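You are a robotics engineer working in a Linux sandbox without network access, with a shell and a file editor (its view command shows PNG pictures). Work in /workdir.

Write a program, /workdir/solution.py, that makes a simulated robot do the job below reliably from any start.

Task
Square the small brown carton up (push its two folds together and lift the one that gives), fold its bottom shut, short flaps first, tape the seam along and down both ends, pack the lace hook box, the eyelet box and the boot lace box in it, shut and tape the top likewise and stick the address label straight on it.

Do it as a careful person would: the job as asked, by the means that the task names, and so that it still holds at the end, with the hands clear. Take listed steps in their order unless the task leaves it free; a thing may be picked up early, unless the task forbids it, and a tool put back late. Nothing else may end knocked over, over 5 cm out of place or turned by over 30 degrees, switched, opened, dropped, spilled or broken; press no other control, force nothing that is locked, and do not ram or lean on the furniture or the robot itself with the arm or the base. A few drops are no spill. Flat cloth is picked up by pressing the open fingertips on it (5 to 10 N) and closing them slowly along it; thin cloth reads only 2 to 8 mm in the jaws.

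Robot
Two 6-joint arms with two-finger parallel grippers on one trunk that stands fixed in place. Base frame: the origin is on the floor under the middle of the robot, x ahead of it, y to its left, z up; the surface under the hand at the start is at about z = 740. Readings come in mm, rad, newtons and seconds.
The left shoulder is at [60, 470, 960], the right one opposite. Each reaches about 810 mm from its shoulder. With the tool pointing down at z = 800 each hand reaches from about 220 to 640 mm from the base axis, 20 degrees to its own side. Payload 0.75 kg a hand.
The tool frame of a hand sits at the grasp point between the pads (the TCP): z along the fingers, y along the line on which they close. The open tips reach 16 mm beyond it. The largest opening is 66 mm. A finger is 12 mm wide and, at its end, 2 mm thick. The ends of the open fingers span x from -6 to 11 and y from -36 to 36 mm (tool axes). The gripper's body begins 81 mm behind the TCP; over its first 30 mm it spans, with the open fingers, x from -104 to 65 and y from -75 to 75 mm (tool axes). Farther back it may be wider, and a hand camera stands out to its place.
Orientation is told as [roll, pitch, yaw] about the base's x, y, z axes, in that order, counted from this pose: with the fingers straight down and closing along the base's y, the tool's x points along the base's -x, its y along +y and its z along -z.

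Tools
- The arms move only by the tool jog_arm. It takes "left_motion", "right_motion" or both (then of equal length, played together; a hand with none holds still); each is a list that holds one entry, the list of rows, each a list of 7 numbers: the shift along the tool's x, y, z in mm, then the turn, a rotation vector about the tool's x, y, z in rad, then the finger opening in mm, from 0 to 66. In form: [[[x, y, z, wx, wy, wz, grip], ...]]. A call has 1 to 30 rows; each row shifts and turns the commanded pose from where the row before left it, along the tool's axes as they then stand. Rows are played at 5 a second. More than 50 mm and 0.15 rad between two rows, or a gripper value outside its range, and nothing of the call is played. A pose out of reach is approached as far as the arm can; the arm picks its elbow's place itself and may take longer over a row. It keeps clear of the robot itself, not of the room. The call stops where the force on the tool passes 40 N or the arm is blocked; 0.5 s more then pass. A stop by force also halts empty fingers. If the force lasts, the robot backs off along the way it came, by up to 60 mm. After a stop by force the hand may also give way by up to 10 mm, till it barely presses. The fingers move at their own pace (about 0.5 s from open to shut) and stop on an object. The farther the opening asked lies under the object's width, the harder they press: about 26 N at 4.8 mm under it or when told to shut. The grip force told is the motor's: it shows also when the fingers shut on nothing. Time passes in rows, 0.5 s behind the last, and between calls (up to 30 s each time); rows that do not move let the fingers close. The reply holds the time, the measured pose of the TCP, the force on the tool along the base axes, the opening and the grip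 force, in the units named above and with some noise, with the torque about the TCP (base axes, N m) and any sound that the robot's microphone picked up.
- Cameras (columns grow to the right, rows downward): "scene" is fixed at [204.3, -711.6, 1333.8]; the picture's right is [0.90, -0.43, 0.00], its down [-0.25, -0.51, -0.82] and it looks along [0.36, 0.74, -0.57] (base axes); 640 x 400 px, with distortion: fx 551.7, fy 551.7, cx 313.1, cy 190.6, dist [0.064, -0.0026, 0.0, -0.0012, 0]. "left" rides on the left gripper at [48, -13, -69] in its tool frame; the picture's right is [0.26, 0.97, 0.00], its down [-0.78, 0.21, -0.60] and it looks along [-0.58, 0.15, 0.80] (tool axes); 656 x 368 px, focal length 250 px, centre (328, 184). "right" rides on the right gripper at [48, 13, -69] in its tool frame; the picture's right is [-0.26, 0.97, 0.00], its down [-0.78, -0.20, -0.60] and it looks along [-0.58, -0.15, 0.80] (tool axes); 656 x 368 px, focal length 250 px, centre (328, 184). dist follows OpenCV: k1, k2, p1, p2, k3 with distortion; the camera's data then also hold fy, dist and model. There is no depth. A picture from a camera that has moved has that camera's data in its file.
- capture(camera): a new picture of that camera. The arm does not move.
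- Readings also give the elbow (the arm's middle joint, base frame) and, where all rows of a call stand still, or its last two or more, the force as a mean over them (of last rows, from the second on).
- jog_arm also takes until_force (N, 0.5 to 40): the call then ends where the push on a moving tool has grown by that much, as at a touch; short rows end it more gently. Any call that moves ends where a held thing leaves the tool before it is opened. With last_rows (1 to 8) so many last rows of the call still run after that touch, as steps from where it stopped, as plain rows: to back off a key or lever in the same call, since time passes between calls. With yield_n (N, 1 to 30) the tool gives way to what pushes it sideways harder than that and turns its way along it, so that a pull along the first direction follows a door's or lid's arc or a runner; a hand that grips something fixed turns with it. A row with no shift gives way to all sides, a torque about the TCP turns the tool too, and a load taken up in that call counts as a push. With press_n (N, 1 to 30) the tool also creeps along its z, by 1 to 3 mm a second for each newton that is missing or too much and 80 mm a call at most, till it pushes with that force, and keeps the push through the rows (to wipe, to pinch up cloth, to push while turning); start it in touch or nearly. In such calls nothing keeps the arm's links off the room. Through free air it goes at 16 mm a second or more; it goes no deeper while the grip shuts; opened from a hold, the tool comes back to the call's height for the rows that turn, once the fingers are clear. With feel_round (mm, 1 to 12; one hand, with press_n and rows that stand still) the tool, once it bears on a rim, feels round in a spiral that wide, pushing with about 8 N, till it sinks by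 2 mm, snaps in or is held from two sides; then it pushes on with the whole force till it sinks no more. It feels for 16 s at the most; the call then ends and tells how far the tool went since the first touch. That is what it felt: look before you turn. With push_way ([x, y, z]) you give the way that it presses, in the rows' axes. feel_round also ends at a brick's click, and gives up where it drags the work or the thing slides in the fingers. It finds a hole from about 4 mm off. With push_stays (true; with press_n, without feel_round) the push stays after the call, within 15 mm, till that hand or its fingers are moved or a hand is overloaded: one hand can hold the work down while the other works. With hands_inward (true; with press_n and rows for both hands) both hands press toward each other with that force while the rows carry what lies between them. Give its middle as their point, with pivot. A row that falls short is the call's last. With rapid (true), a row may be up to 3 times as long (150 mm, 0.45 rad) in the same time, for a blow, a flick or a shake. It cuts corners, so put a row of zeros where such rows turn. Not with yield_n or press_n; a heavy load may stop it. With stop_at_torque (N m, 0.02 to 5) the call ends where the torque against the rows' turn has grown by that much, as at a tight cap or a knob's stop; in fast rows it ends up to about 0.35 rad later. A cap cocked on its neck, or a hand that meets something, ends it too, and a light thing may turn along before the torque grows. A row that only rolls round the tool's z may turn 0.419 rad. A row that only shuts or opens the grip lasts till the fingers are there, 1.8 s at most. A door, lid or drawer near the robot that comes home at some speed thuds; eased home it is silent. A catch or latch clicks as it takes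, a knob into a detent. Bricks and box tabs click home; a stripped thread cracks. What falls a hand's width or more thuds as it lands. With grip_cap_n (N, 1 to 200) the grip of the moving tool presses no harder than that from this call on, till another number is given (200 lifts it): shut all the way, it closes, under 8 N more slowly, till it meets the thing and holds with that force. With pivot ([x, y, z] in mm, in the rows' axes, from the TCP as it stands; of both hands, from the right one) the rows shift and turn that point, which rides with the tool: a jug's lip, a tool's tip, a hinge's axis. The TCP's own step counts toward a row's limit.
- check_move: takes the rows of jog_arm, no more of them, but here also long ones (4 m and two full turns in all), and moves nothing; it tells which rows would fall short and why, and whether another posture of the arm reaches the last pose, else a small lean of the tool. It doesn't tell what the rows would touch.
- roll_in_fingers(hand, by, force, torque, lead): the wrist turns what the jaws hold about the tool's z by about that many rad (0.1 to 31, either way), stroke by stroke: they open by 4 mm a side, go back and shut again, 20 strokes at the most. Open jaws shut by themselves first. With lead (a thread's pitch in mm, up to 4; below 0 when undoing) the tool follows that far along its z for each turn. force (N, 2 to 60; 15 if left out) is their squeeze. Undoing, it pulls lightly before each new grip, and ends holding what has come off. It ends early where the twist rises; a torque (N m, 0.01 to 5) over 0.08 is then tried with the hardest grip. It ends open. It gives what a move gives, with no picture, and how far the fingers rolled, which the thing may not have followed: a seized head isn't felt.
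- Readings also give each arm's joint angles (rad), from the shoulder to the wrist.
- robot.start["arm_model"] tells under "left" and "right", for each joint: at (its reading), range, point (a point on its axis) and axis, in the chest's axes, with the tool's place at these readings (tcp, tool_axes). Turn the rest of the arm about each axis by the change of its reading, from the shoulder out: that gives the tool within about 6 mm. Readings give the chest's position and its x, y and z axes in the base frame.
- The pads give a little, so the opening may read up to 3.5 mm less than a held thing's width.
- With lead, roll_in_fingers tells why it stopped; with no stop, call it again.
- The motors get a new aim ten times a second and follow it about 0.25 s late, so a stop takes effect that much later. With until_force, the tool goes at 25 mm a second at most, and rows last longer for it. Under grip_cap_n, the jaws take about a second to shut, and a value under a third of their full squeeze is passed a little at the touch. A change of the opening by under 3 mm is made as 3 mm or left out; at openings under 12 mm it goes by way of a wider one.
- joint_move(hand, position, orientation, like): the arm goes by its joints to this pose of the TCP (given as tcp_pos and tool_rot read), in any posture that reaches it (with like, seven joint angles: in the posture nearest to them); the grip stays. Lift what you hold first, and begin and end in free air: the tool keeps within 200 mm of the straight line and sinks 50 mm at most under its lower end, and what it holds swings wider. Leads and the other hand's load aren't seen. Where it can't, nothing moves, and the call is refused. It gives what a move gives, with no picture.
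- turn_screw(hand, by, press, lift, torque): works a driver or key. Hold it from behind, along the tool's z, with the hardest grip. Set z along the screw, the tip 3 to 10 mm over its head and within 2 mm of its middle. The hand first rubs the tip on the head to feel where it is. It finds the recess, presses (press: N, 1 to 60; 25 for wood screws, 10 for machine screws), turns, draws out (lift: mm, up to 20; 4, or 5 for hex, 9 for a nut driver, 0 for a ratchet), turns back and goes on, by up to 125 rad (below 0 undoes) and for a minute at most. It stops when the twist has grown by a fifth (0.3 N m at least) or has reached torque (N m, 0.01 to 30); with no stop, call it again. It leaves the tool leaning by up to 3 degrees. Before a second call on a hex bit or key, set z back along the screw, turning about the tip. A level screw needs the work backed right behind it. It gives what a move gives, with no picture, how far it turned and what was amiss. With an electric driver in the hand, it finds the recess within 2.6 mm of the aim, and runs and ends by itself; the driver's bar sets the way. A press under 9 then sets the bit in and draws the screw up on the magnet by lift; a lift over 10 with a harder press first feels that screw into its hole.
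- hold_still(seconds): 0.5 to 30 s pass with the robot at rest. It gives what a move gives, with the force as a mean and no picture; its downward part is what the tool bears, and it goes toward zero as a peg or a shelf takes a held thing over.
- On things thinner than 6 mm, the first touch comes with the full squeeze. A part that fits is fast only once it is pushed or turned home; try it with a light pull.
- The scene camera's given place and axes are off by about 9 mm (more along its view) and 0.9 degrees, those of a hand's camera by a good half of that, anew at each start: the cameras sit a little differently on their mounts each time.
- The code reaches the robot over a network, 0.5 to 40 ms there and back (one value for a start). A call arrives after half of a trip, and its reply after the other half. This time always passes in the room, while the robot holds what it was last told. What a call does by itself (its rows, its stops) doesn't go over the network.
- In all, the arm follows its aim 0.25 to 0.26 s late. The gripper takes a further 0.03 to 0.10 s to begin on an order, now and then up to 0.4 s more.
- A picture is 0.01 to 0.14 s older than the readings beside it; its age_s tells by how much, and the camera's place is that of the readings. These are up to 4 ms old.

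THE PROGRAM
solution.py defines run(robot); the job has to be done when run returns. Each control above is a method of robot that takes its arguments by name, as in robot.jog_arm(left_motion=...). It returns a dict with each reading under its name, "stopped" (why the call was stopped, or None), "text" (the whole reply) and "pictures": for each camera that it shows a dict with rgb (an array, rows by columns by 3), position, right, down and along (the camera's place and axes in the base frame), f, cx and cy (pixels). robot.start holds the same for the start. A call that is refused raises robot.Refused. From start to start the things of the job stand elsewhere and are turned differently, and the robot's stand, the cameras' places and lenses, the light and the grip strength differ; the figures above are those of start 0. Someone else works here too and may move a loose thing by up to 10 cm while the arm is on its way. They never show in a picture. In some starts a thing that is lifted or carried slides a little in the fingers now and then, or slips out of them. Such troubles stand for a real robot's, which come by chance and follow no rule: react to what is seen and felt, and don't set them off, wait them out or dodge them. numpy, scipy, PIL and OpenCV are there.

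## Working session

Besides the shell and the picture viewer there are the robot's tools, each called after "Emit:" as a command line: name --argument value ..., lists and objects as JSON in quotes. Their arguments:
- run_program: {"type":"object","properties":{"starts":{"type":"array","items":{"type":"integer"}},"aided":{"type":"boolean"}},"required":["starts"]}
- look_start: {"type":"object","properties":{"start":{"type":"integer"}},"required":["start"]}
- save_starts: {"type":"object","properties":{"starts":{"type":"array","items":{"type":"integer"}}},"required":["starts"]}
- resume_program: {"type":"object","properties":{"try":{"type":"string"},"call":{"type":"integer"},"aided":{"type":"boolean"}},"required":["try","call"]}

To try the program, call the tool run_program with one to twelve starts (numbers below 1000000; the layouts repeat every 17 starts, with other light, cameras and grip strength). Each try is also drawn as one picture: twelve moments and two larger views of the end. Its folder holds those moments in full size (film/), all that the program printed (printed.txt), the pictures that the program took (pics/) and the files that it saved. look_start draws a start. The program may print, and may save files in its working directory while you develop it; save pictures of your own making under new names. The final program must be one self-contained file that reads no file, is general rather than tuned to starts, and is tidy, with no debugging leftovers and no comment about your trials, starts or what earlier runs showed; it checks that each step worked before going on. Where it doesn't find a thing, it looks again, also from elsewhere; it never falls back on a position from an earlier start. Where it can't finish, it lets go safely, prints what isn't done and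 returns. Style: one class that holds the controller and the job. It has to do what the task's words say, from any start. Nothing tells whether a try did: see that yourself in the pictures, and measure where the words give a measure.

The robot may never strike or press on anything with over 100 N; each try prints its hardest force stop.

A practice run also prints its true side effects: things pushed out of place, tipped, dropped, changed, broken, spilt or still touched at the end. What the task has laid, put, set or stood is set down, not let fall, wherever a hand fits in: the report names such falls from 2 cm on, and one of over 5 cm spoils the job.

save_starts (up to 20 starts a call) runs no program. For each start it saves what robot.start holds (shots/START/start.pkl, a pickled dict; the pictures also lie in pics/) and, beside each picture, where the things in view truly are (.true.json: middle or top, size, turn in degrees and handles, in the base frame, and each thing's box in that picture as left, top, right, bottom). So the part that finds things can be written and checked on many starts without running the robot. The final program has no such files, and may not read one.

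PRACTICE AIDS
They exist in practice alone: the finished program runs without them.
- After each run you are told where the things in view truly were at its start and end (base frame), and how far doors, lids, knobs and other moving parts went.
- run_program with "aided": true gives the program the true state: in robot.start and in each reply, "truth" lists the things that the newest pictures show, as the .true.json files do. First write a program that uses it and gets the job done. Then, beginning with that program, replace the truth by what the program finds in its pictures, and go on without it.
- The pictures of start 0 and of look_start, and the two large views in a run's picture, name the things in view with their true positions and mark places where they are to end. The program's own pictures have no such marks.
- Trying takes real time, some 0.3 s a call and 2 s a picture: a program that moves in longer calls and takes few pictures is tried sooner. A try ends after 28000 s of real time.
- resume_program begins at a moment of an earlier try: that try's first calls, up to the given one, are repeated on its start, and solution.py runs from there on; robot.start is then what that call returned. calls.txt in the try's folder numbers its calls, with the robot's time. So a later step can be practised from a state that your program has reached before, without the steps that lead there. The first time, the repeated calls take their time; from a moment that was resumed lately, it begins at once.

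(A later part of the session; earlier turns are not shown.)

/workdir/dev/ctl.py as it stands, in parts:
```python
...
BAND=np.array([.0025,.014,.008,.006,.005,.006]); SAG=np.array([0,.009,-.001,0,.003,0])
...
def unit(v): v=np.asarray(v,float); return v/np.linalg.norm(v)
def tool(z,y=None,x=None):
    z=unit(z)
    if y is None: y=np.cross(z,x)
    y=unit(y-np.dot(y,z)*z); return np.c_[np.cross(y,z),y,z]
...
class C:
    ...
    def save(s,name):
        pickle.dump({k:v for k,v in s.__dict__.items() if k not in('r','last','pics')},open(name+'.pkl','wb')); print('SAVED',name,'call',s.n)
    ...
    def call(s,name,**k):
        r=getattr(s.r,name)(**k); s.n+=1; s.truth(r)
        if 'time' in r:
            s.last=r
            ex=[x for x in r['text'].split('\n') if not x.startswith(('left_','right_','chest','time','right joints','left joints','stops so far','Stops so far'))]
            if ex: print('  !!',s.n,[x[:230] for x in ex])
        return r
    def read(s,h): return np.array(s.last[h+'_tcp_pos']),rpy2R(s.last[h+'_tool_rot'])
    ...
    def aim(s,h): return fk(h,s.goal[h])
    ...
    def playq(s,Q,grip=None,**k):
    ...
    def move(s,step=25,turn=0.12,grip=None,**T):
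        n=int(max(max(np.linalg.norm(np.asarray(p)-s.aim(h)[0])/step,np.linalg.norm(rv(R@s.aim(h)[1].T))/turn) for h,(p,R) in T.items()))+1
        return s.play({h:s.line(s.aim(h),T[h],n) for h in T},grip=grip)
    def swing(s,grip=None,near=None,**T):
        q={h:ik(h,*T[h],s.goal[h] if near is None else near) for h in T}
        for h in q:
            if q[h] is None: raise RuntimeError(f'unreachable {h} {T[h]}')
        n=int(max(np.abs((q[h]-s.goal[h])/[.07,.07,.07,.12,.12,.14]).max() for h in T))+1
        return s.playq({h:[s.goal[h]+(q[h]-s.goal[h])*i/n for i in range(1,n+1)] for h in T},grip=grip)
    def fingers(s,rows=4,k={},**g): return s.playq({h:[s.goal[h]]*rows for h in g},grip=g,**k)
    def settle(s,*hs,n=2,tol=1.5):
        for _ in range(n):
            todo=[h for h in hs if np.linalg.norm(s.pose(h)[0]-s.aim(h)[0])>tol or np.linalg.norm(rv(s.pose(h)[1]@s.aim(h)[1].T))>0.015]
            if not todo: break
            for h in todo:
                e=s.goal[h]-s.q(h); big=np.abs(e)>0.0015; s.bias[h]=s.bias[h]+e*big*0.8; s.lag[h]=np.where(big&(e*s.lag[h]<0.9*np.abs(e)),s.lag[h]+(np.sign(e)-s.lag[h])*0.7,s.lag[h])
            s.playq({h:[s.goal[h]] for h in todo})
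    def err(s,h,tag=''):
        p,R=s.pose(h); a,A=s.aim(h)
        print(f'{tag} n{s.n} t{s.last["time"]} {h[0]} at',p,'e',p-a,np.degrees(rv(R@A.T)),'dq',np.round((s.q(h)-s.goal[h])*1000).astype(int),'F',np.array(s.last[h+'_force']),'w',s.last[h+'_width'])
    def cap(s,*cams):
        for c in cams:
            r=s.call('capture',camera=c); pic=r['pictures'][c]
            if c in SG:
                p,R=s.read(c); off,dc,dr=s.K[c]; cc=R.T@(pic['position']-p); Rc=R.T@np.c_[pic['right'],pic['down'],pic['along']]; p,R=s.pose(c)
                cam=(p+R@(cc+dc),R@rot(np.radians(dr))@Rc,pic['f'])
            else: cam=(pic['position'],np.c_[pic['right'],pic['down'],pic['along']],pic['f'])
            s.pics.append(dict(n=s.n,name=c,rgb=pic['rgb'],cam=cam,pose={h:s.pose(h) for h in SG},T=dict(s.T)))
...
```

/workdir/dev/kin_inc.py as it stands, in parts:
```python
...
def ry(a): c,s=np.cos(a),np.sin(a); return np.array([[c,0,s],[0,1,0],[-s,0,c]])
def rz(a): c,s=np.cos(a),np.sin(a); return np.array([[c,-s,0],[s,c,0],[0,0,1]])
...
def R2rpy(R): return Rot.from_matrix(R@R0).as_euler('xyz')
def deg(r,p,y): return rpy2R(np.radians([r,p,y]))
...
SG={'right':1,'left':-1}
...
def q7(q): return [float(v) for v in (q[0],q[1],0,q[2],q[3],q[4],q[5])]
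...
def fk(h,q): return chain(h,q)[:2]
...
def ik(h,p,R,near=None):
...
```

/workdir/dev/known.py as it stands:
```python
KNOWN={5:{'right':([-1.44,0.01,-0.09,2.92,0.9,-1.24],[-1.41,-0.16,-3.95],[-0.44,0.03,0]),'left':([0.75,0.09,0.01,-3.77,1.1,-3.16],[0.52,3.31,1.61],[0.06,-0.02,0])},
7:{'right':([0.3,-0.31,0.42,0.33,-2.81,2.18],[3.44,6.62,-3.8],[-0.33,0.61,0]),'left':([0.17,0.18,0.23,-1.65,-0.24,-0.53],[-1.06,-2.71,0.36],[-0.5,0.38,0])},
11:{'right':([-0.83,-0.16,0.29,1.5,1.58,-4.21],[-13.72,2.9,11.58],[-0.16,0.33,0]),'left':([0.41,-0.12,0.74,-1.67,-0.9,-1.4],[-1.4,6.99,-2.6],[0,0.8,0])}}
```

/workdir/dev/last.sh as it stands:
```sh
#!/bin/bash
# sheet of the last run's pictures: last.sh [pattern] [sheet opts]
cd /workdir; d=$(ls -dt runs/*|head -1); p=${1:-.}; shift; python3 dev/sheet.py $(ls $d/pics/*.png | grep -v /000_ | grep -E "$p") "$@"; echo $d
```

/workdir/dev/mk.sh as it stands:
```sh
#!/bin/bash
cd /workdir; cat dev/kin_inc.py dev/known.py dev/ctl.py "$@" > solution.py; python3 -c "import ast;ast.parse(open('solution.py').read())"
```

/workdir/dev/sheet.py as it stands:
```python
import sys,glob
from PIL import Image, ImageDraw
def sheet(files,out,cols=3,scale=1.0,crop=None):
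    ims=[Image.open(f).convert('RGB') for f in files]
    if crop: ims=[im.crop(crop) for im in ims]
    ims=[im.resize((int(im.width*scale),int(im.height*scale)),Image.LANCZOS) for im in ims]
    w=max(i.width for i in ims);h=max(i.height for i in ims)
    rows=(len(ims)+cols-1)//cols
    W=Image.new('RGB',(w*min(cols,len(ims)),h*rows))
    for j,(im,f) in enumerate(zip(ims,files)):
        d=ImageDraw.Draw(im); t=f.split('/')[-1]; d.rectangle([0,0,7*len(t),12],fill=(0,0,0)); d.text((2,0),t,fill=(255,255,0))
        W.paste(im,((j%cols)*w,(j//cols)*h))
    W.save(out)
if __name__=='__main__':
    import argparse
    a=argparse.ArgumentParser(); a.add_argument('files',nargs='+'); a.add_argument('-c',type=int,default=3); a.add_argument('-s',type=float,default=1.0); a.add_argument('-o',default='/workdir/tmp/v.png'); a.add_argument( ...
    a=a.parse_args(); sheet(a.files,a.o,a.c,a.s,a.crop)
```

View /workdir/tmp/v.png

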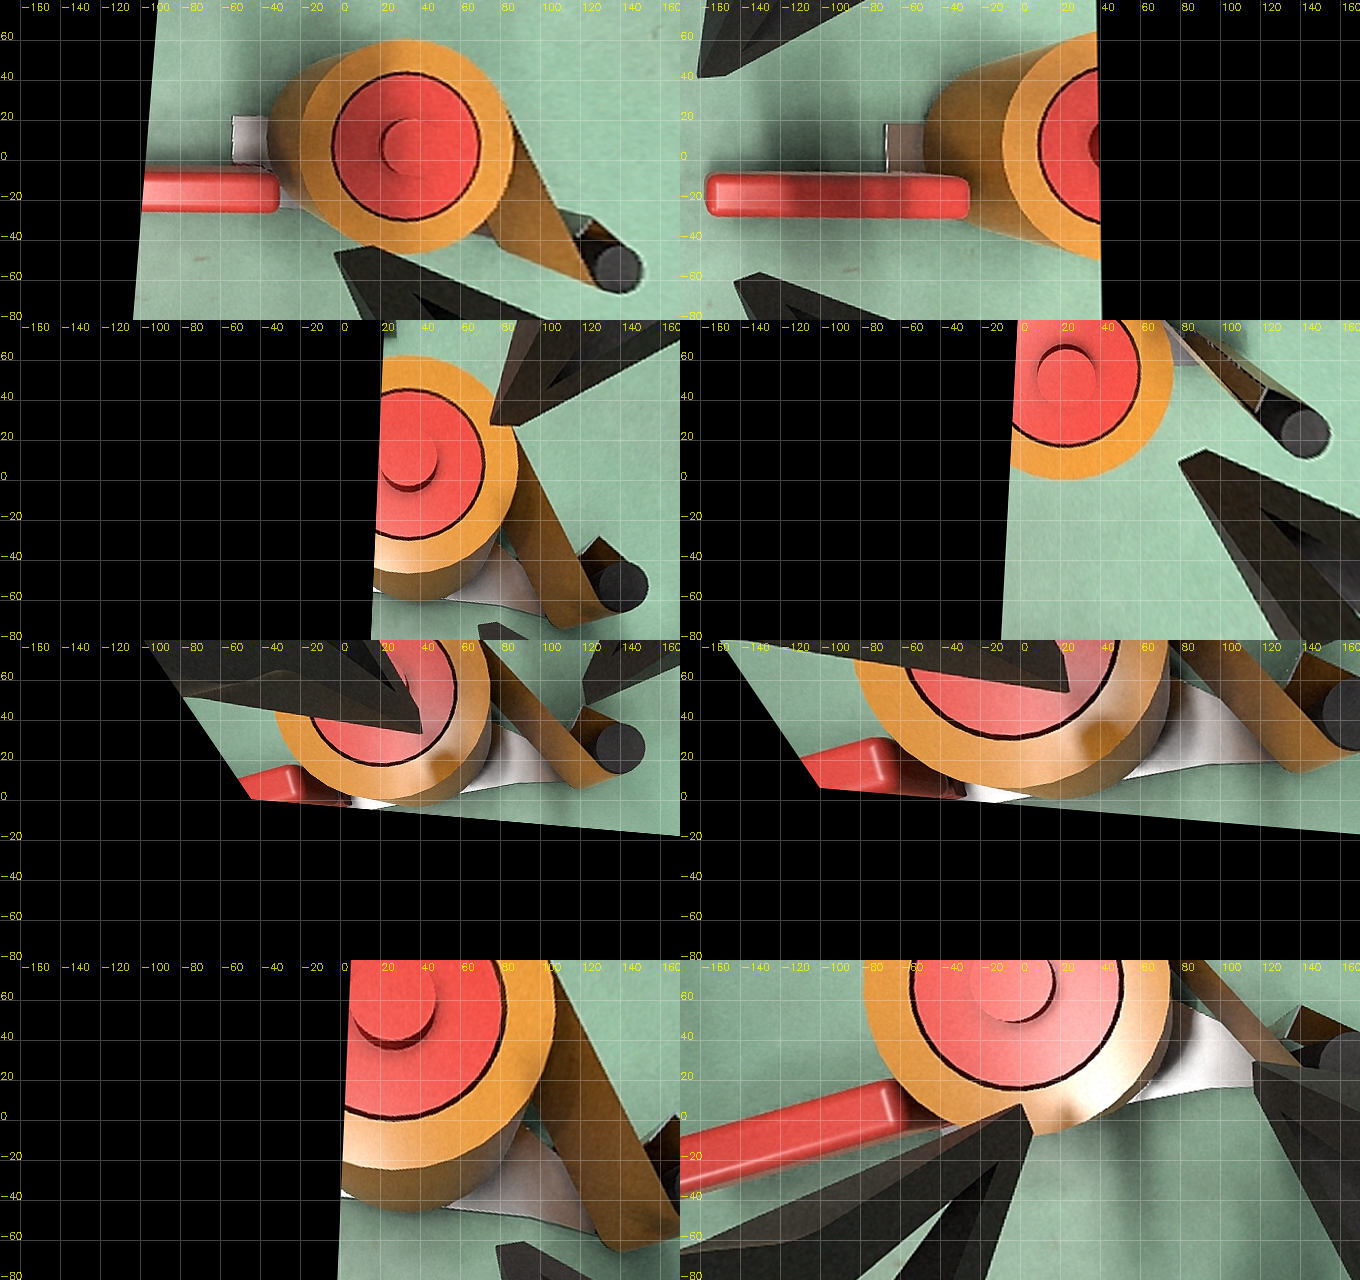

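```bash
cd /workdir
cat > dev/gun.py <<'E'
def gunframe(s):
    g=s.T['red tape gun']; return np.array(g['centre'],float),rz(np.radians(g['yaw']))
TT=np.radians(55); GR=tool([np.sin(TT),0,-np.cos(TT)],y=[0,1,0]); GP=np.array([-62,-17.5,-3.])
ROLLER=np.array([139,-54,0.])
def gunpose(c,G): return c+G@GP,G@GR
def atroller(p,G): return gunpose(np.asarray(p)-G@ROLLER,G)
def att(m,phi):
    # m: horizontal travel direction; phi: nose-down angle (deg)
    m=unit(m); f=np.radians(phi); gx=-m*np.cos(f)-Z*np.sin(f); gy=-m*np.sin(f)+Z*np.cos(f); return np.c_[gx,gy,np.cross(gx,gy)]
def gt(s): g=s.T['red tape gun']; print('    gun',g['centre'],g['yaw'],g['tilt'],g['size'],g.get('handles'))
def lookat(s,h,at,frm,x):
    z=unit(np.subtract(at,frm)); R=tool(z,x=x)@ry(0.63); s.swing(**{h:(np.array(frm)-R@[48,13*SG[h],-69],R)})
def pickgun(s):
    for i in range(3):
        c,G=gunframe(s); p,R=gunpose(c,G); s.swing(right=(p+[-20,0,70],R),grip=dict(right=60)); s.cap('right')
        if np.linalg.norm(gunframe(s)[0]-c)<3: break
    s.move(right=(p-R[:,2]*25+Z*10,R)); s.settle('right'); s.move(right=(p,R),step=10); s.settle('right'); s.err('right'); s.cap('right'); gt(s)
    s.fingers(right=0); s.err('right'); print(s.last['right_grasp_force'])
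    s.move(right=(p+Z*100,R),step=15); s.err('right'); s.cap('right','scene'); gt(s)
E
cat > dev/e4.py <<'E'
def job(robot,box):
    s=C(robot,5); box.append(s)
    s.swing(right=([430,-520,900],deg(0,0,0))); s.cap('right'); gt(s)
    pickgun(s); s.save('a')
    G=att([-1,-0.5,0],60); s.swing(right=atroller([480,-330,800],G)); s.settle('right'); s.err('right'); s.cap('scene','right'); gt(s); print('expect',np.array([480,-330,800])-G@ROLLER)
    lookat(s,'left',[470,-330,780],[400,-130,880],[0,0,1]); s.cap('left'); s.save('b')
E
dev/mk.sh dev/gun.py dev/e4.py
```

```text
(no output)
```

Emit:
run_program --starts '[5]' --aided true

```text
start 5: the program ran to its end; ended at 16 s after 15 calls; force stops 0; side effects: tape gun is still touched; picture: runs/009_start5/film.png
truly, at the start (base frame, mm): small brown carton middle [405.0, -157.0, 742.0], turned -93.0 degrees; lace hook box middle [316.0, 203.0, 766.0], turned -86.0 degrees; small brown carton inside top [361.0, -155.0, 813.0], turned -93.0 degrees; eyelet box middle [321.0, 117.0, 765.0], turned -86.0 degrees; boot lace box middle [327.0, 33.0, 764.0], turned -86.0 degrees; address label middle [461.0, 171.0, 815.0], turned -101.0 degrees; small brown carton back wall middle [398.0, -297.0, 751.0], turned to 178.0 degrees (shut 90.0, open 0.0); small brown carton left wall middle [407.0, -127.0, 748.0], turned to 2.0 degrees (shut 90.0, open 0.0); small brown carton left bottom flap middle [325.0, -122.0, 748.0], turned to 0.0 degrees (shut 90.0, open 0.0); small brown carton front bottom flap middle [319.0, -152.0, 742.0], turned to 0.0 degrees (shut 90.0, open 0.0); small brown carton back bottom flap middle [312.0, -292.0, 751.0], turned to 0.0 degrees (shut 90.0, open 0.0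); small brown carton right wall middle [396.0, -327.0, 744.0], turned to 2.0 degrees (shut 90.0, open 0.0); small brown carton right bottom flap middle [314.0, -322.0, 744.0], turned to -0.0 degrees (shut 90.0, open 0.0); small brown carton left top flap middle [489.0, -131.0, 748.0], turned to 0.0 degrees (shut 90.0, open 0.0); small brown carton front top flap middle [492.0, -162.0, 742.0], turned to 0.0 degrees (shut 90.0, open 0.0); small brown carton back top flap middle [484.0, -301.0, 751.0], turned to 0.0 degrees (shut 90.0, open 0.0)
truly, at the end (base frame, mm): small brown carton middle [405.0, -157.0, 742.0], turned -93.0 degrees; lace hook box middle [316.0, 203.0, 766.0], turned -86.0 degrees; small brown carton inside top [361.0, -155.0, 813.0], turned -93.0 degrees; eyelet box middle [321.0, 117.0, 765.0], turned -86.0 degrees; boot lace box middle [327.0, 33.0, 764.0], turned -86.0 degrees; address label middle [461.0, 171.0, 815.0], turned -101.0 degrees; red tape gun middle [487.0, -561.0, 830.0], turned -25.0 degrees; small brown carton right wall middle [396.0, -327.0, 744.0], turned to 2.0 degrees (shut 90.0, open 0.0); small brown carton right bottom flap middle [314.0, -322.0, 744.0], turned to -0.0 degrees (shut 90.0, open 0.0); small brown carton back wall middle [398.0, -297.0, 751.0], turned to 178.0 degrees (shut 90.0, open 0.0); small brown carton back top flap middle [484.0, -301.0, 751.0], turned to 0.0 degrees (shut 90.0, open 0.0); small brown carton back bottom flap middle [312.0, -292.0, 751.0], turned to 0.0 degrees (shut 90.0, open 0.0); goods board middle [321.0, 119.0, 744.0], turned -86.0 degrees; label feeder middle [486.0, 167.0, 777.0], turned -101.0 degrees; small brown carton front top flap middle [492.0, -162.0, 742.0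], turned to 0.0 degrees (shut 90.0, open 0.0); small brown carton left bottom flap middle [325.0, -122.0, 748.0], turned to 0.0 degrees (shut 90.0, open 0.0)
truly, parts that move: small brown carton back wall turns from 90 (shut) to 0 (open) degrees: 178 at the start, 178 to 178 on the way, 178 at the end; small brown carton left wall turns from 90 (shut) to 0 (open) degrees: 2 at the start, 2 to 2 on the way, 2 at the end; small brown carton left bottom flap turns from 90 (shut) to 0 (open) degrees: 0 at the start, 0 to 0 on the way, 0 at the end; small brown carton front bottom flap turns from 90 (shut) to 0 (open) degrees: 0 at the start, 0 to 0 on the way, 0 at the end; small brown carton back bottom flap turns from 90 (shut) to 0 (open) degrees: 0 at the start, 0 to 0 on the way, 0 at the end; small brown carton right wall turns from 90 (shut) to 0 (open) degrees: 2 at the start, 2 to 2 on the way, 2 at the end; small brown carton right bottom flap turns from 90 (shut) to 0 (open) degrees: -0 at the start, -0 to -0 on the way, -0 at the end; small brown carton left top flap turns from 90 (shut) to 0 (open) degrees: 0 at the start, 0 to 0 on the way, 0 at the end
    gun [472.0, -548.0, 769.0] -10.0 0 [307.0, 125.0, 58.0] [[377.0, -549.0, 769.0]]
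 n9 t11.1 r at [ 408.6 -554.   766.6] e [0.7 0.5 0.6] [ 0.  -0.2 -0.2] dq [ 6 -1  0  9 -2  2] F [-7.1 -0.8 10.6] w 60.0
    gun [480.0, -549.0, 769.0] -10.0 0 [307.0, 125.0, 58.0] [[385.0, -550.0, 769.0]]
 n11 t12.6 r at [ 409.  -554.5  766.1] e [ 1.1 -0.   0.1] [-0.2 -0.2 -0.3] dq [ 7  3 -2 13 -6 -2] F [-4.3  0.6  8.1] w 21.7
32.9
 n12 t14.5 r at [ 403.1 -551.3  856.2] e [-4.8  3.1 -9.8] [0.6 1.6 0.6] dq [ -1  22   8 -19  -2  11] F [ -0.3  -0.8 -16.6] w 21.7
    gun [476.0, -543.0, 857.0] -9.0 2 [307.0, 125.0, 58.0] [[381.0, -547.0, 860.0]]
SAVED a call 14
  !! 15 ["right hand out of reach, approached as far as the arm can: row 6 (row 6: the arm can't take that pose from this posture; short by 9.0 mm and 0.105 rad)"]
ERR STOPPED None
```

```bash
cd /workdir; dev/last.sh . -c 2 -s 1
```

```text
runs/009_start5
```

View /workdir/tmp/v.png

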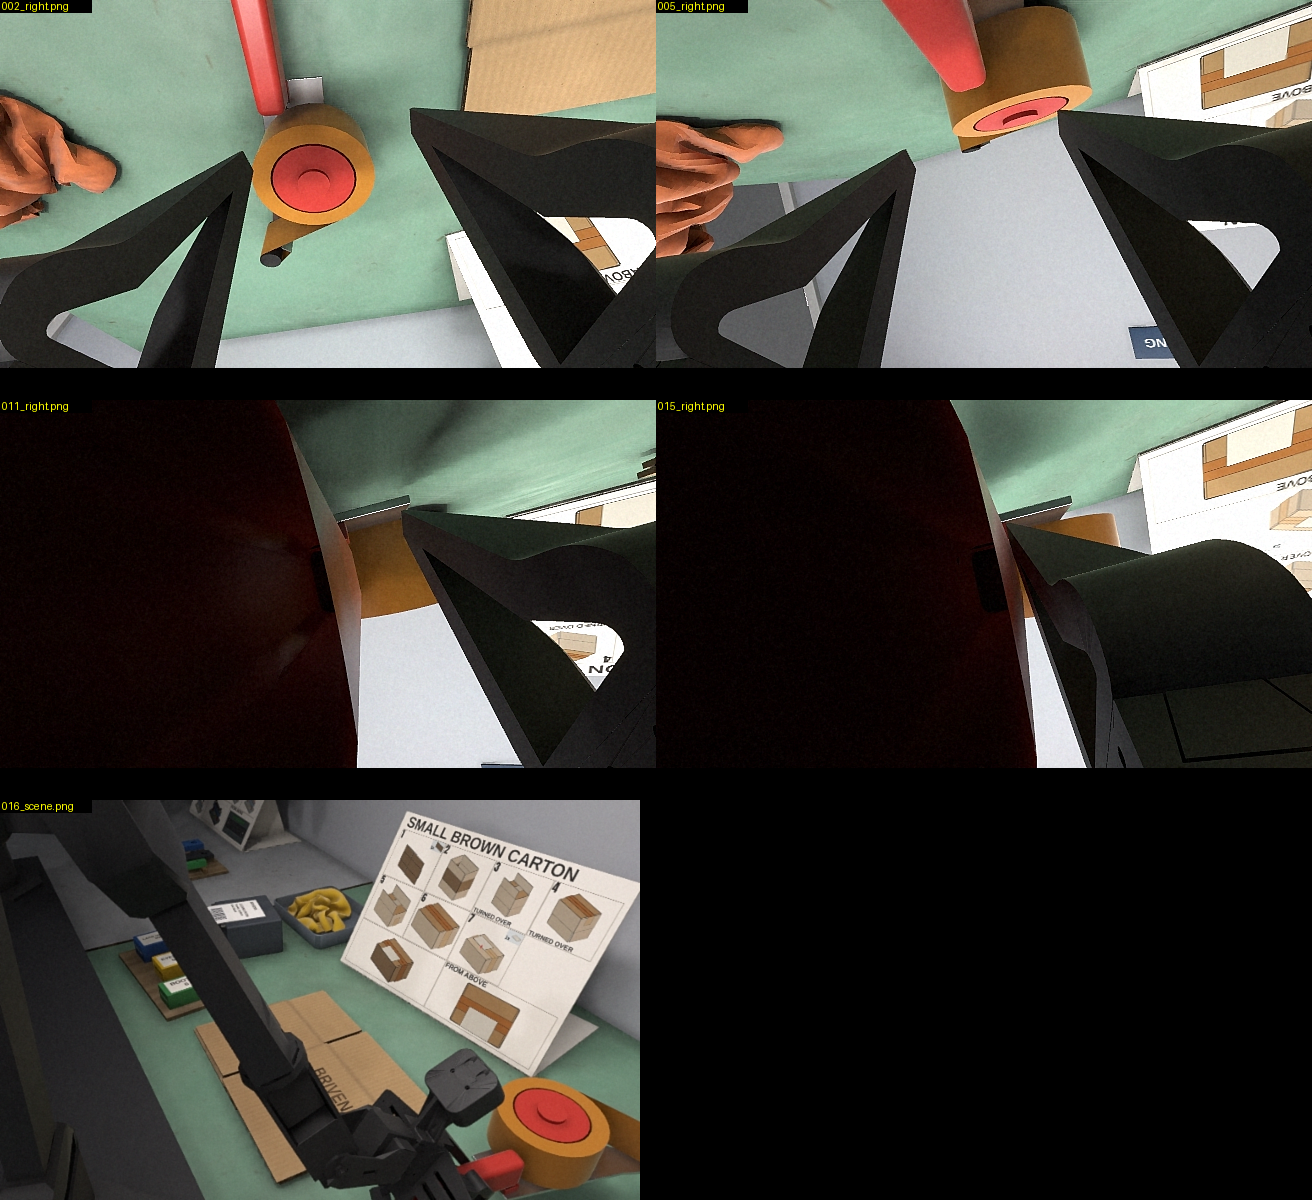

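```bash
cd /workdir; python3 - <<'E'
s=open('dev/ctl.py').read()
s=s.replace("    def fingers(","""    def jump(s,h,p,R,near=None):
        q=ik(h,p,R,near)
        if q is None: raise RuntimeError(f'unreachable {h} {p} {R}')
        s.lag[h]=np.clip((q-s.goal[h])/0.004,-1,1); s.goal[h]=q; s.bias[h]=np.zeros(6); qc=q-s.off[h]+s.lag[h]*BAND-SAG; s.cmd[h]=fk(h,qc)
        return s.call('joint_move',hand=h,position=[float(v) for v in s.cmd[h][0]],orientation=[float(v) for v in R2rpy(s.cmd[h][1])],like=q7(qc))
    def fingers(""")
open('dev/ctl.py','w').write(s)
s=open('dev/gun.py').read()
s=s.replace("GP=np.array([-62,-17.5,-3.])","GP=np.array([-82,-17.5,-3.])")
s=s.replace("c,G=gunframe(s); p,R=gunpose(c,G); s.swing(right=(p+[-20,0,70],R),grip=dict(right=60))","c,G=gunframe(s); p,R=gunpose(c,G); s.jump('right',p+[-20,0,70],R,np.array([0,0,0,0,-1,0]))")
s=s.replace("s.swing(**{h:(np.array(frm)-R@[48,13*SG[h],-69],R)})","s.jump(h,np.array(frm)-R@[48,13*SG[h],-69],R)")
open('dev/gun.py','w').write(s)
E
cat > dev/t1.py <<'E'
import sys
exec(open('/workdir/dev/kin_inc.py').read()); exec(open('/workdir/dev/ctl.py').read().split('class C')[0]); exec(open('/workdir/dev/gun.py').read())
for m in ([-1,0,0],[-1,-1,0],[0,-1,0],[0,1,0],[-1,1,0]):
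    for phi in (30,60,90,120,150):
        q=ik('right',*atroller([430,-300,765],att(m,phi))); print(m,phi,None if q is None else np.degrees(q).round())
E
python3 dev/t1.py
```

```text
[-1, 0, 0] 30 [ 47. -19. 175.  11. -42. 104.]
[-1, 0, 0] 60 [ 16. -20. 139.  51.  34.  59.]
[-1, 0, 0] 90 [ 8. 13. 95. 37. 71. 86.]
[-1, 0, 0] 120 None
[-1, 0, 0] 150 None
[-1, -1, 0] 30 [-30.   9. 140.  57.  81. -43.]
[-1, -1, 0] 60 [ -4.   2. 116.  44.  79.  16.]
[-1, -1, 0] 90 [14. 28. 71. 30. 99. 59.]
[-1, -1, 0] 120 None
[-1, -1, 0] 150 None
[0, -1, 0] 30 [-17.  42.  79.  35. 116. -39.]
[0, -1, 0] 60 [  1.  28.  78.  27. 111.  -7.]
[0, -1, 0] 90 [ 23.  36.  57.  15. 119.  27.]
[0, -1, 0] 120 None
[0, -1, 0] 150 None
[0, 1, 0] 30 [  62.   51.   61.  -59.  100. -132.]
[0, 1, 0] 60 [  52.   16.   96.  -48.   73. -121.]
[0, 1, 0] 90 [  27.   -9.  121.  -25.   38. -137.]
[0, 1, 0] 120 [-12.  -6. 134.  63.  36. 130.]
[0, 1, 0] 150 [-35.  27. 128.  83.  67.  98.]
[-1, 1, 0] 30 [  78.   17.  127.  -80.   67. -111.]
[-1, 1, 0] 60 [  49.   -9.  129.  -52.   35. -148.]
[-1, 1, 0] 90 [ 12.  -3. 115.  29.  41. 129.]
[-1, 1, 0] 120 [ -9.  25.  90.  48.  72. 118.]
[-1, 1, 0] 150 [-16.  61.  55.  58.  98. 129.]
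```

```bash
cd /workdir; cat > dev/e4.py <<'E'
def job(robot,box):
    s=C(robot,5); box.append(s)
    s.swing(right=([430,-520,900],deg(0,0,0))); s.cap('right'); gt(s)
    pickgun(s); s.save('a')
    G=att([-1,-0.2,0],70); s.jump('right',*atroller([520,-430,800],G)); s.err('right'); s.settle('right'); s.err('right'); s.cap('scene','right'); gt(s); print('expect',np.array([520,-430,800])-G@ROLLER)
    lookat(s,'left',[480,-430,780],[440,-150,850],[0,0,-1]); s.err('left'); s.cap('left'); s.save('b')
    for z in (770,755,745,735):
        s.move(right=atroller([520,-430,z],G),step=8); s.err('right',z)
    s.cap('left','scene'); gt(s)
    for d in (20,40,80,120):
        s.move(right=atroller([520-d,-430-d*.2,735],G),step=8); s.err('right',d); s.cap('left','scene'); gt(s)
    s.save('c')
E
dev/mk.sh dev/gun.py dev/e4.py
```

```text
(no output)
```

Emit:
run_program --starts '[5]' --aided true

```text
start 5: the program crashed; ended at 13 s after 14 calls; force stops 0; side effects: tape gun is still touched; picture: runs/010_start5/film.png
truly, at the start (base frame, mm): small brown carton middle [405.0, -157.0, 742.0], turned -93.0 degrees; lace hook box middle [316.0, 203.0, 766.0], turned -86.0 degrees; small brown carton inside top [361.0, -155.0, 813.0], turned -93.0 degrees; eyelet box middle [321.0, 117.0, 765.0], turned -86.0 degrees; boot lace box middle [327.0, 33.0, 764.0], turned -86.0 degrees; address label middle [461.0, 171.0, 815.0], turned -101.0 degrees; small brown carton back wall middle [398.0, -297.0, 751.0], turned to 178.0 degrees (shut 90.0, open 0.0); small brown carton left wall middle [407.0, -127.0, 748.0], turned to 2.0 degrees (shut 90.0, open 0.0); small brown carton left bottom flap middle [325.0, -122.0, 748.0], turned to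 0.0 degrees (shut 90.0, open 0.0); small brown carton front bottom flap middle [319.0, -152.0, 742.0], turned to 0.0 degrees (shut 90.0, open 0.0); small brown carton back bottom flap middle [312.0, -292.0, 751.0], turned to 0.0 degrees (shut 90.0, open 0.0); small brown carton right wall middle [396.0, -327.0, 744.0], turned to 2.0 degrees (shut 90.0, open 0.0); small brown carton right bottom flap middle [314.0, -322.0, 744.0], turned to -0.0 degrees (shut 90.0, open 0.0); small brown carton left top flap middle [489.0, -131.0, 748.0], turned to 0.0 degrees (shut 90.0, open 0.0); small brown carton front top flap middle [492.0, -162.0, 742.0], turned to 0.0 degrees (shut 90.0, open 0.0); small brown carton back top flap middle [484.0, -301.0, 751.0], turned to 0.0 degrees (shut 90.0, open 0.0)
truly, at the end (base frame, mm): small brown carton middle [405.0, -157.0, 742.0], turned -93.0 degrees; lace hook box middle [316.0, 203.0, 766.0], turned -86.0 degrees; small brown carton inside top [361.0, -155.0, 813.0], turned -93.0 degrees; eyelet box middle [321.0, 117.0, 765.0], turned -86.0 degrees; boot lace box middle [327.0, 33.0, 764.0], turned -86.0 degrees; address label middle [461.0, 171.0, 815.0], turned -101.0 degrees; red tape gun middle [466.0, -542.0, 850.0], turned -9.0 degrees; small brown carton back wall middle [398.0, -297.0, 751.0], turned to 178.0 degrees (shut 90.0, open 0.0); small brown carton back bottom flap middle [312.0, -292.0, 751.0], turned to 0.0 degrees (shut 90.0, open 0.0); small brown carton back top flap middle [484.0, -301.0, 751.0], turned to 0.0 degrees (shut 90.0, open 0.0); goods board middle [321.0, 119.0, 744.0], turned -86.0 degrees; orange t-shirt middle [407.0, -897.0, 784.0], its own corners (two of the hem, then the upper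 outer ends) [[501.0, -889.0, 744.0], [396.0, -917.0, 742.0], [487.0, -768.0, 752.0], [476.0, -957.0, 741.0]], the middle of its top edge [296.0, -865.0, 744.0], 12% lying open; label feeder middle [486.0, 167.0, 777.0], turned -101.0 degrees; small brown carton left bottom flap middle [325.0, -122.0, 748.0], turned to 0.0 degrees (shut 90.0, open 0.0); small brown carton front bottom flap middle [319.0, -152.0, 742.0], turned to 0.0 degrees (shut 90.0, open 0.0); small brown carton front top flap middle [492.0, -162.0, 742.0], turned to 0.0 degrees (shut 90.0, open 0.0)
truly, parts that move: small brown carton back wall turns from 90 (shut) to 0 (open) degrees: 178 at the start, 178 to 178 on the way, 178 at the end; small brown carton left wall turns from 90 (shut) to 0 (open) degrees: 2 at the start, 2 to 2 on the way, 2 at the end; small brown carton left bottom flap turns from 90 (shut) to 0 (open) degrees: 0 at the start, 0 to 0 on the way, 0 at the end; small brown carton front bottom flap turns from 90 (shut) to 0 (open) degrees: 0 at the start, 0 to 0 on the way, 0 at the end; small brown carton back bottom flap turns from 90 (shut) to 0 (open) degrees: 0 at the start, 0 to 0 on the way, 0 at the end; small brown carton right wall turns from 90 (shut) to 0 (open) degrees: 2 at the start, 2 to 2 on the way, 2 at the end; small brown carton right bottom flap turns from 90 (shut) to 0 (open) degrees: -0 at the start, -0 to -0 on the way, -0 at the end; small brown carton left top flap turns from 90 (shut) to 0 (open) degrees: 0 at the start, 0 to 0 on the way, 0 at the end
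    gun [472.0, -548.0, 769.0] -10.0 0 [307.0, 125.0, 58.0] [[377.0, -549.0, 769.0]]
 n8 t9.4 r at [ 388.2 -550.5  767.7] e [0.  0.5 1.7] [ 0.4 -0.1 -0.1] dq [ 0 -8  3 -4  4  8] F [  2.1  -1.6 -13.2] w 66.0
    gun [472.0, -548.0, 769.0] -10.0 0 [307.0, 125.0, 58.0] [[377.0, -549.0, 769.0]]
 n10 t10.9 r at [ 388.1 -550.7  768.8] e [-0.1  0.3  2.8] [ 0.3 -0.  -0.2] dq [  1 -15   4   0  11   7] F [ 1.3 -0.8 -4. ] w 21.7
33.4
 n11 t12.9 r at [ 381.  -547.3  861.4] e [-7.2  3.7 -4.6] [0.4 1.5 0.2] dq [ 7 -9 16  1 21  1] F [  1.1  -2.2 -17. ] w 21.7
    gun [466.0, -542.0, 850.0] -9.0 10 [307.0, 125.0, 58.0] [[372.0, -544.0, 865.0]]
SAVED a call 13
Traceback (most recent call last):
  File "solution.py", line 148, in run
    try: job(robot,box)
         ~~~^^^^^^^^^^^
  File "solution.py", line 175, in job
    G=att([-1,-0.2,0],70); s.jump('right',*atroller([520,-430,800],G)); s.err('right'); s.settle('right'); s.err('right'); s.cap('scene','right'); gt(s); print('expect',np.array([520,-430,800])-G@ROLLER)
                           ~~~~~~^^^^^^^^^^^^^^^^^^^^^^^^^^^^^^^^^^^^^
  File "solution.py", line 123, in jump
    return s.call('joint_move',hand=h,position=[float(v) for v in s.cmd[h][0]],orientation=[float(v) for v in R2rpy(s.cmd[h][1])],like=q7(qc))
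           ~~~~~~^^^^^^^^^^^^^^^^^^^^^^^^^^^^^^^^^^^^^^^^^^^^^^^^^^^^^^^^^^^^^^^^^^^^^^^^^^^^^^^^^^^^^^^^^^^^^^^^^^^^^^^^^^^^^^^^^^^^^^^^^^^^^
  File "solution.py", line 63, in call
    r=getattr(s.r,name)(**k); s.n+=1; s.truth(r)
Refused: it found no way there; nothing moved
```

```bash
cd /workdir
python3 - <<'E'
s=open('dev/gun.py').read()
s=s.replace("TT=np.radians(55)","TT=np.radians(5)").replace("GP=np.array([-82,-17.5,-3.])","GP=np.array([-46,-17.5,-4.])")
s=s.replace("s.jump('right',p+[-20,0,70],R,np.array([0,0,0,0,-1,0]))","s.swing(right=(p+[-10,0,70],R),grip=dict(right=44))")
s=s.replace("s.move(right=(p-R[:,2]*25+Z*10,R))","s.move(right=(p-R[:,2]*45,R))")
s=s.replace("s.jump(h,np.array(frm)-R@[48,13*SG[h],-69],R)","s.swing(**{h:(np.array(frm)-R@[48,13*SG[h],-69],R)})")
open('dev/gun.py','w').write(s)
E
cat > dev/t1.py <<'E'
import sys
exec(open('/workdir/dev/kin_inc.py').read()); exec(open('/workdir/dev/ctl.py').read().split('class C')[0]); exec(open('/workdir/dev/gun.py').read())
for m in ([-1,-1,0],[-1,0,0],[-1,1,0],[0,1,0]):
  for p in ([520,-400,765],[420,-400,765],[420,-250,765]):
    print(m,p,*[None if (q:=ik('right',*atroller(p,att(m,phi)))) is None else np.degrees(q).round().astype(int) for phi in (60,90,130)])
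E
python3 dev/t1.py
```

```text
[-1, -1, 0] [520, -400, 765] None None None
[-1, -1, 0] [420, -400, 765] [-15  39  91  42 126   0] None None
[-1, -1, 0] [420, -250, 765] [  4  37  95  59 114   9] [ 12  50  67  68 116  56] None
[-1, 0, 0] [520, -400, 765] [-18  32 106  76  97  10] [-14  46  76  78  99  57] None
[-1, 0, 0] [420, -400, 765] [-23  21 128  70  97  -2] [-18  32 105  74  98  42] [-14  58  67  77 101  94]
[-1, 0, 0] [420, -250, 765] [  5  19 134  95  83  -3] [  4  29 109  89  84  42] [ 3 56 72 87 88 92]
[-1, 1, 0] [520, -400, 765] [ -4  17 138 129  69 -11] [-15  25 118 112  68  34] [-23  48  88 102  74  82]
[-1, 1, 0] [420, -400, 765] [ -6   8 158 130  76 -19] [-21  14 139 110  75  25] [-28  38 113 100  80  69]
[-1, 1, 0] [420, -250, 765] [ 37  12 149 174  67 -28] [ 13  13 142 144  64  15] [ -5  34 123 123  73  59]
[0, 1, 0] [520, -400, 765] [  28   20  132 -145   62  -46] [   7   14  139 -172   59   -4] [-18  31 135 157  73  46]
[0, 1, 0] [420, -400, 765] [  40   11  150 -135   72  -44] [  11    4  159 -168   69   -4] [-28  28 153 149  87  39]
[0, 1, 0] [420, -250, 765] [  60   23  125 -111   72  -60] [  48   12  143 -128   69  -19] [  21   28  155 -163   90   41]
```

```bash
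cd /workdir; cat > dev/e4.py <<'E'
def job(robot,box):
    s=C(robot,5); box.append(s)
    s.swing(right=([430,-520,900],deg(0,0,0))); s.cap('right'); gt(s)
    pickgun(s); s.save('a')
    G=att([-1,0,0],90); s.move(right=(s.aim('right')[0]+Z*120,s.aim('right')[1])); s.swing(right=atroller([520,-440,810],G)); s.err('right'); s.settle('right'); s.err('right'); s.cap('scene','right'); gt(s); print('expect',np.array([520,-440,810])-G@ROLLER)
    lookat(s,'left',[480,-440,780],[400,-150,850],[0,0,-1]); s.err('left'); s.cap('left'); s.save('b')
    for z in (770,755,748,740):
        s.move(right=atroller([520,-440,z],G),step=8); s.err('right',z)
    s.cap('left','scene'); gt(s)
    for d in (20,40,80,120):
        s.move(right=atroller([520-d,-440,740],G),step=8); s.err('right',d); s.cap('left','scene','right'); gt(s)
    s.save('c')
E
dev/mk.sh dev/gun.py dev/e4.py
```

```text
(no output)
```

Emit:
run_program --starts '[5]' --aided true

```text
start 5: the program ran to its end; ended at 21 s after 21 calls; force stops 0; side effects: tape gun is still touched; picture: runs/011_start5/film.png
truly, at the start (base frame, mm): small brown carton middle [405.0, -157.0, 742.0], turned -93.0 degrees; lace hook box middle [316.0, 203.0, 766.0], turned -86.0 degrees; small brown carton inside top [361.0, -155.0, 813.0], turned -93.0 degrees; eyelet box middle [321.0, 117.0, 765.0], turned -86.0 degrees; boot lace box middle [327.0, 33.0, 764.0], turned -86.0 degrees; address label middle [461.0, 171.0, 815.0], turned -101.0 degrees; small brown carton back wall middle [398.0, -297.0, 751.0], turned to 178.0 degrees (shut 90.0, open 0.0); small brown carton left wall middle [407.0, -127.0, 748.0], turned to 2.0 degrees (shut 90.0, open 0.0); small brown carton left bottom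 flap middle [325.0, -122.0, 748.0], turned to 0.0 degrees (shut 90.0, open 0.0); small brown carton front bottom flap middle [319.0, -152.0, 742.0], turned to 0.0 degrees (shut 90.0, open 0.0); small brown carton back bottom flap middle [312.0, -292.0, 751.0], turned to 0.0 degrees (shut 90.0, open 0.0); small brown carton right wall middle [396.0, -327.0, 744.0], turned to 2.0 degrees (shut 90.0, open 0.0); small brown carton right bottom flap middle [314.0, -322.0, 744.0], turned to -0.0 degrees (shut 90.0, open 0.0); small brown carton left top flap middle [489.0, -131.0, 748.0], turned to 0.0 degrees (shut 90.0, open 0.0); small brown carton front top flap middle [492.0, -162.0, 742.0], turned to 0.0 degrees (shut 90.0, open 0.0); small brown carton back top flap middle [484.0, -301.0, 751.0], turned to 0.0 degrees (shut 90.0, open 0.0)
truly, at the end (base frame, mm): small brown carton middle [405.0, -157.0, 742.0], turned -93.0 degrees; lace hook box middle [316.0, 203.0, 766.0], turned -86.0 degrees; small brown carton inside top [361.0, -155.0, 813.0], turned -93.0 degrees; eyelet box middle [321.0, 117.0, 765.0], turned -86.0 degrees; boot lace box middle [327.0, 33.0, 764.0], turned -86.0 degrees; address label middle [461.0, 171.0, 815.0], turned -101.0 degrees; red tape gun middle [577.0, -414.0, 945.0], turned 91.0 degrees; small brown carton right top flap middle [479.0, -331.0, 744.0], turned to -0.0 degrees (shut 90.0, open 0.0); small brown carton back top flap middle [484.0, -301.0, 751.0], turned to 0.0 degrees (shut 90.0, open 0.0); small brown carton right wall middle [396.0, -327.0, 744.0], turned to 2.0 degrees (shut 90.0, open 0.0); small brown carton back wall middle [398.0, -297.0, 751.0], turned to 178.0 degrees (shut 90.0, open 0.0); goods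 board middle [321.0, 119.0, 744.0], turned -86.0 degrees; carton leaflet middle [741.0, -184.0, 873.0], turned -81.0 degrees; small brown carton right bottom flap middle [314.0, -322.0, 744.0], turned to -0.0 degrees (shut 90.0, open 0.0); small brown carton back bottom flap middle [312.0, -292.0, 751.0], turned to 0.0 degrees (shut 90.0, open 0.0); label feeder middle [486.0, 167.0, 777.0], turned -101.0 degrees
truly, parts that move: small brown carton back wall turns from 90 (shut) to 0 (open) degrees: 178 at the start, 178 to 178 on the way, 178 at the end; small brown carton left wall turns from 90 (shut) to 0 (open) degrees: 2 at the start, 2 to 2 on the way, 2 at the end; small brown carton left bottom flap turns from 90 (shut) to 0 (open) degrees: 0 at the start, 0 to 0 on the way, 0 at the end; small brown carton front bottom flap turns from 90 (shut) to 0 (open) degrees: 0 at the start, 0 to 0 on the way, 0 at the end; small brown carton back bottom flap turns from 90 (shut) to 0 (open) degrees: 0 at the start, 0 to 0 on the way, 0 at the end; small brown carton right wall turns from 90 (shut) to 0 (open) degrees: 2 at the start, 2 to 2 on the way, 2 at the end; small brown carton right bottom flap turns from 90 (shut) to 0 (open) degrees: -0 at the start, -0 to -0 on the way, -0 at the end; small brown carton left top flap turns from 90 (shut) to 0 (open) degrees: 0 at the start, 0 to 0 on the way, 0 at the end
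    gun [472.0, -548.0, 769.0] -10.0 0 [307.0, 125.0, 58.0] [[377.0, -549.0, 769.0]]
 n10 t9.3 r at [ 424.9 -557.1  764.4] e [ 1.2  0.2 -0.6] [-0.1 -0.2  0. ] dq [ 2  2 -1 -1 -6  2] F [ 8.5  0.1 -3.9] w 44.0
    gun [472.0, -548.0, 769.0] -10.0 0 [307.0, 125.0, 58.0] [[377.0, -549.0, 769.0]]
 n12 t10.9 r at [ 424.4 -557.4  764.5] e [ 0.7 -0.1 -0.5] [-0.  -0.2  0. ] dq [ 0  2  0  1 -6 -2] F [ 8.4 -0.9  0.3] w 21.9
32.9
 n13 t12.8 r at [ 418.6 -559.7  857.3] e [-5.  -2.5 -7.7] [-0.2  1.  -0.2] dq [ -6  13  12 -10  -8   4] F [ -0.2   0.8 -11.9] w 21.9
    gun [469.0, -549.0, 839.0] -10.0 29 [307.0, 125.0, 58.0] [[385.0, -552.0, 884.0]]
SAVED a call 15
 n17 t19.7 r at [ 554.  -437.8  985. ] e [ -2.5  -1.8 -10. ] [-1.2  2.2  0.2] dq [ -3   8   6 -28  -3  18] F [-15.5   6.3  -2. ] w 21.8
 n19 t21.1 r at [ 557.2 -435.9  990.2] e [ 0.7  0.1 -4.8] [-0.   0.4 -0.1] dq [ 1  9  0 -2 -3 -2] F [  8.2  -3.8 -10.2] w 21.8
    gun [577.0, -414.0, 945.0] 91.0 122 [307.0, 125.0, 58.0] [[560.0, -463.0, 1025.0]]
expect [ 574. -440.  949.]
ERR unreachable left (array([ 434.2, -225. ,  829.1]), array([[-0.2,  1. ,  0.2],
       [ 0.7,  0.3, -0.6],
       [-0.7, -0. , -0.8]]))
```

```bash
cd /workdir
python3 - <<'E'
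s=open('dev/gun.py').read()
s=s.replace("TT=np.radians(5)","TT=np.radians(55)").replace("GP=np.array([-46,-17.5,-4.])","GP=np.array([-71,-17.5,-3.])")
s=s.replace("s.swing(right=(p+[-10,0,70],R),grip=dict(right=44))","s.swing(right=(p+[-30,0,70],R),grip=dict(right=54),near=np.array([0,0,0,0,-1,0]))")
s=s.replace("s.move(right=(p-R[:,2]*45,R))","s.move(right=(p-G[:,0]*18+Z*10,R))")
open('dev/gun.py','w').write(s)
s=open('dev/ctl.py').read()
s=s.replace("""        n=int(max(np.abs((q[h]-s.goal[h])/[.07,.07,.07,.12,.12,.14]).max() for h in T))+1
        return s.playq({h:[s.goal[h]+(q[h]-s.goal[h])*i/n for i in range(1,n+1)] for h in T},grip=grip)""","""        return s.swingq(grip,**q)
    def swingq(s,grip=None,**q):
        W={}
        for h in q:
            a,b=s.goal[h],q[h]; W[h]=[a,b]
            if a[4]*b[4]<0:
                t0,t1=np.clip(sorted([(.3-a[4])/(b[4]-a[4]),(-.3-a[4])/(b[4]-a[4])]),0,1); f=t0/(t0+1-t1+1e-9); m=[a+(b-a)*t0,a+(b-a)*t1]
                for x in m: x[[3,5]]=(a+(b-a)*f)[[3,5]]
                W[h]=[a,*m,b]
        L={h:np.r_[0,np.cumsum(np.abs(np.diff(W[h],axis=0)/[.07,.07,.07,.12,.12,.14]).max(1))] for h in q}
        n=int(max(l[-1] for l in L.values()))+1
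        return s.playq({h:[np.array([np.interp(L[h][-1]*i/n,L[h],np.array(W[h])[:,j]) for j in range(6)]) for i in range(1,n+1)] for h in q},grip=grip)""")
open('dev/ctl.py','w').write(s)
E
cat > dev/e4.py <<'E'
def job(robot,box):
    s=C(robot,5); box.append(s)
    s.swing(right=([430,-520,900],deg(0,0,0))); s.cap('right'); gt(s)
    pickgun(s); s.save('a')
    G=att([-1,-0.3,0],70); s.move(right=(s.aim('right')[0]+Z*120,s.aim('right')[1])); s.swing(right=atroller([520,-420,810],G),near=np.array([0,0,0,0,1,0])); s.err('right'); s.settle('right'); s.err('right'); s.cap('scene','right'); gt(s); print('expect',np.array([520,-420,810])-G@ROLLER)
    lookat(s,'left',[480,-440,780],[400,-100,850],[0,0,-1]); s.err('left'); s.cap('left'); s.save('b')
    for z in (770,755,748,740):
        s.move(right=atroller([520,-420,z],G),step=8); s.err('right',z)
    s.cap('left','scene'); gt(s)
    for d in (20,40,80,120):
        s.move(right=atroller([520-d,-420-.3*d,740],G),step=8); s.err('right',d); s.cap('left','scene'); gt(s)
    s.save('c')
E
dev/mk.sh dev/gun.py dev/e4.py
```

```text
(no output)
```

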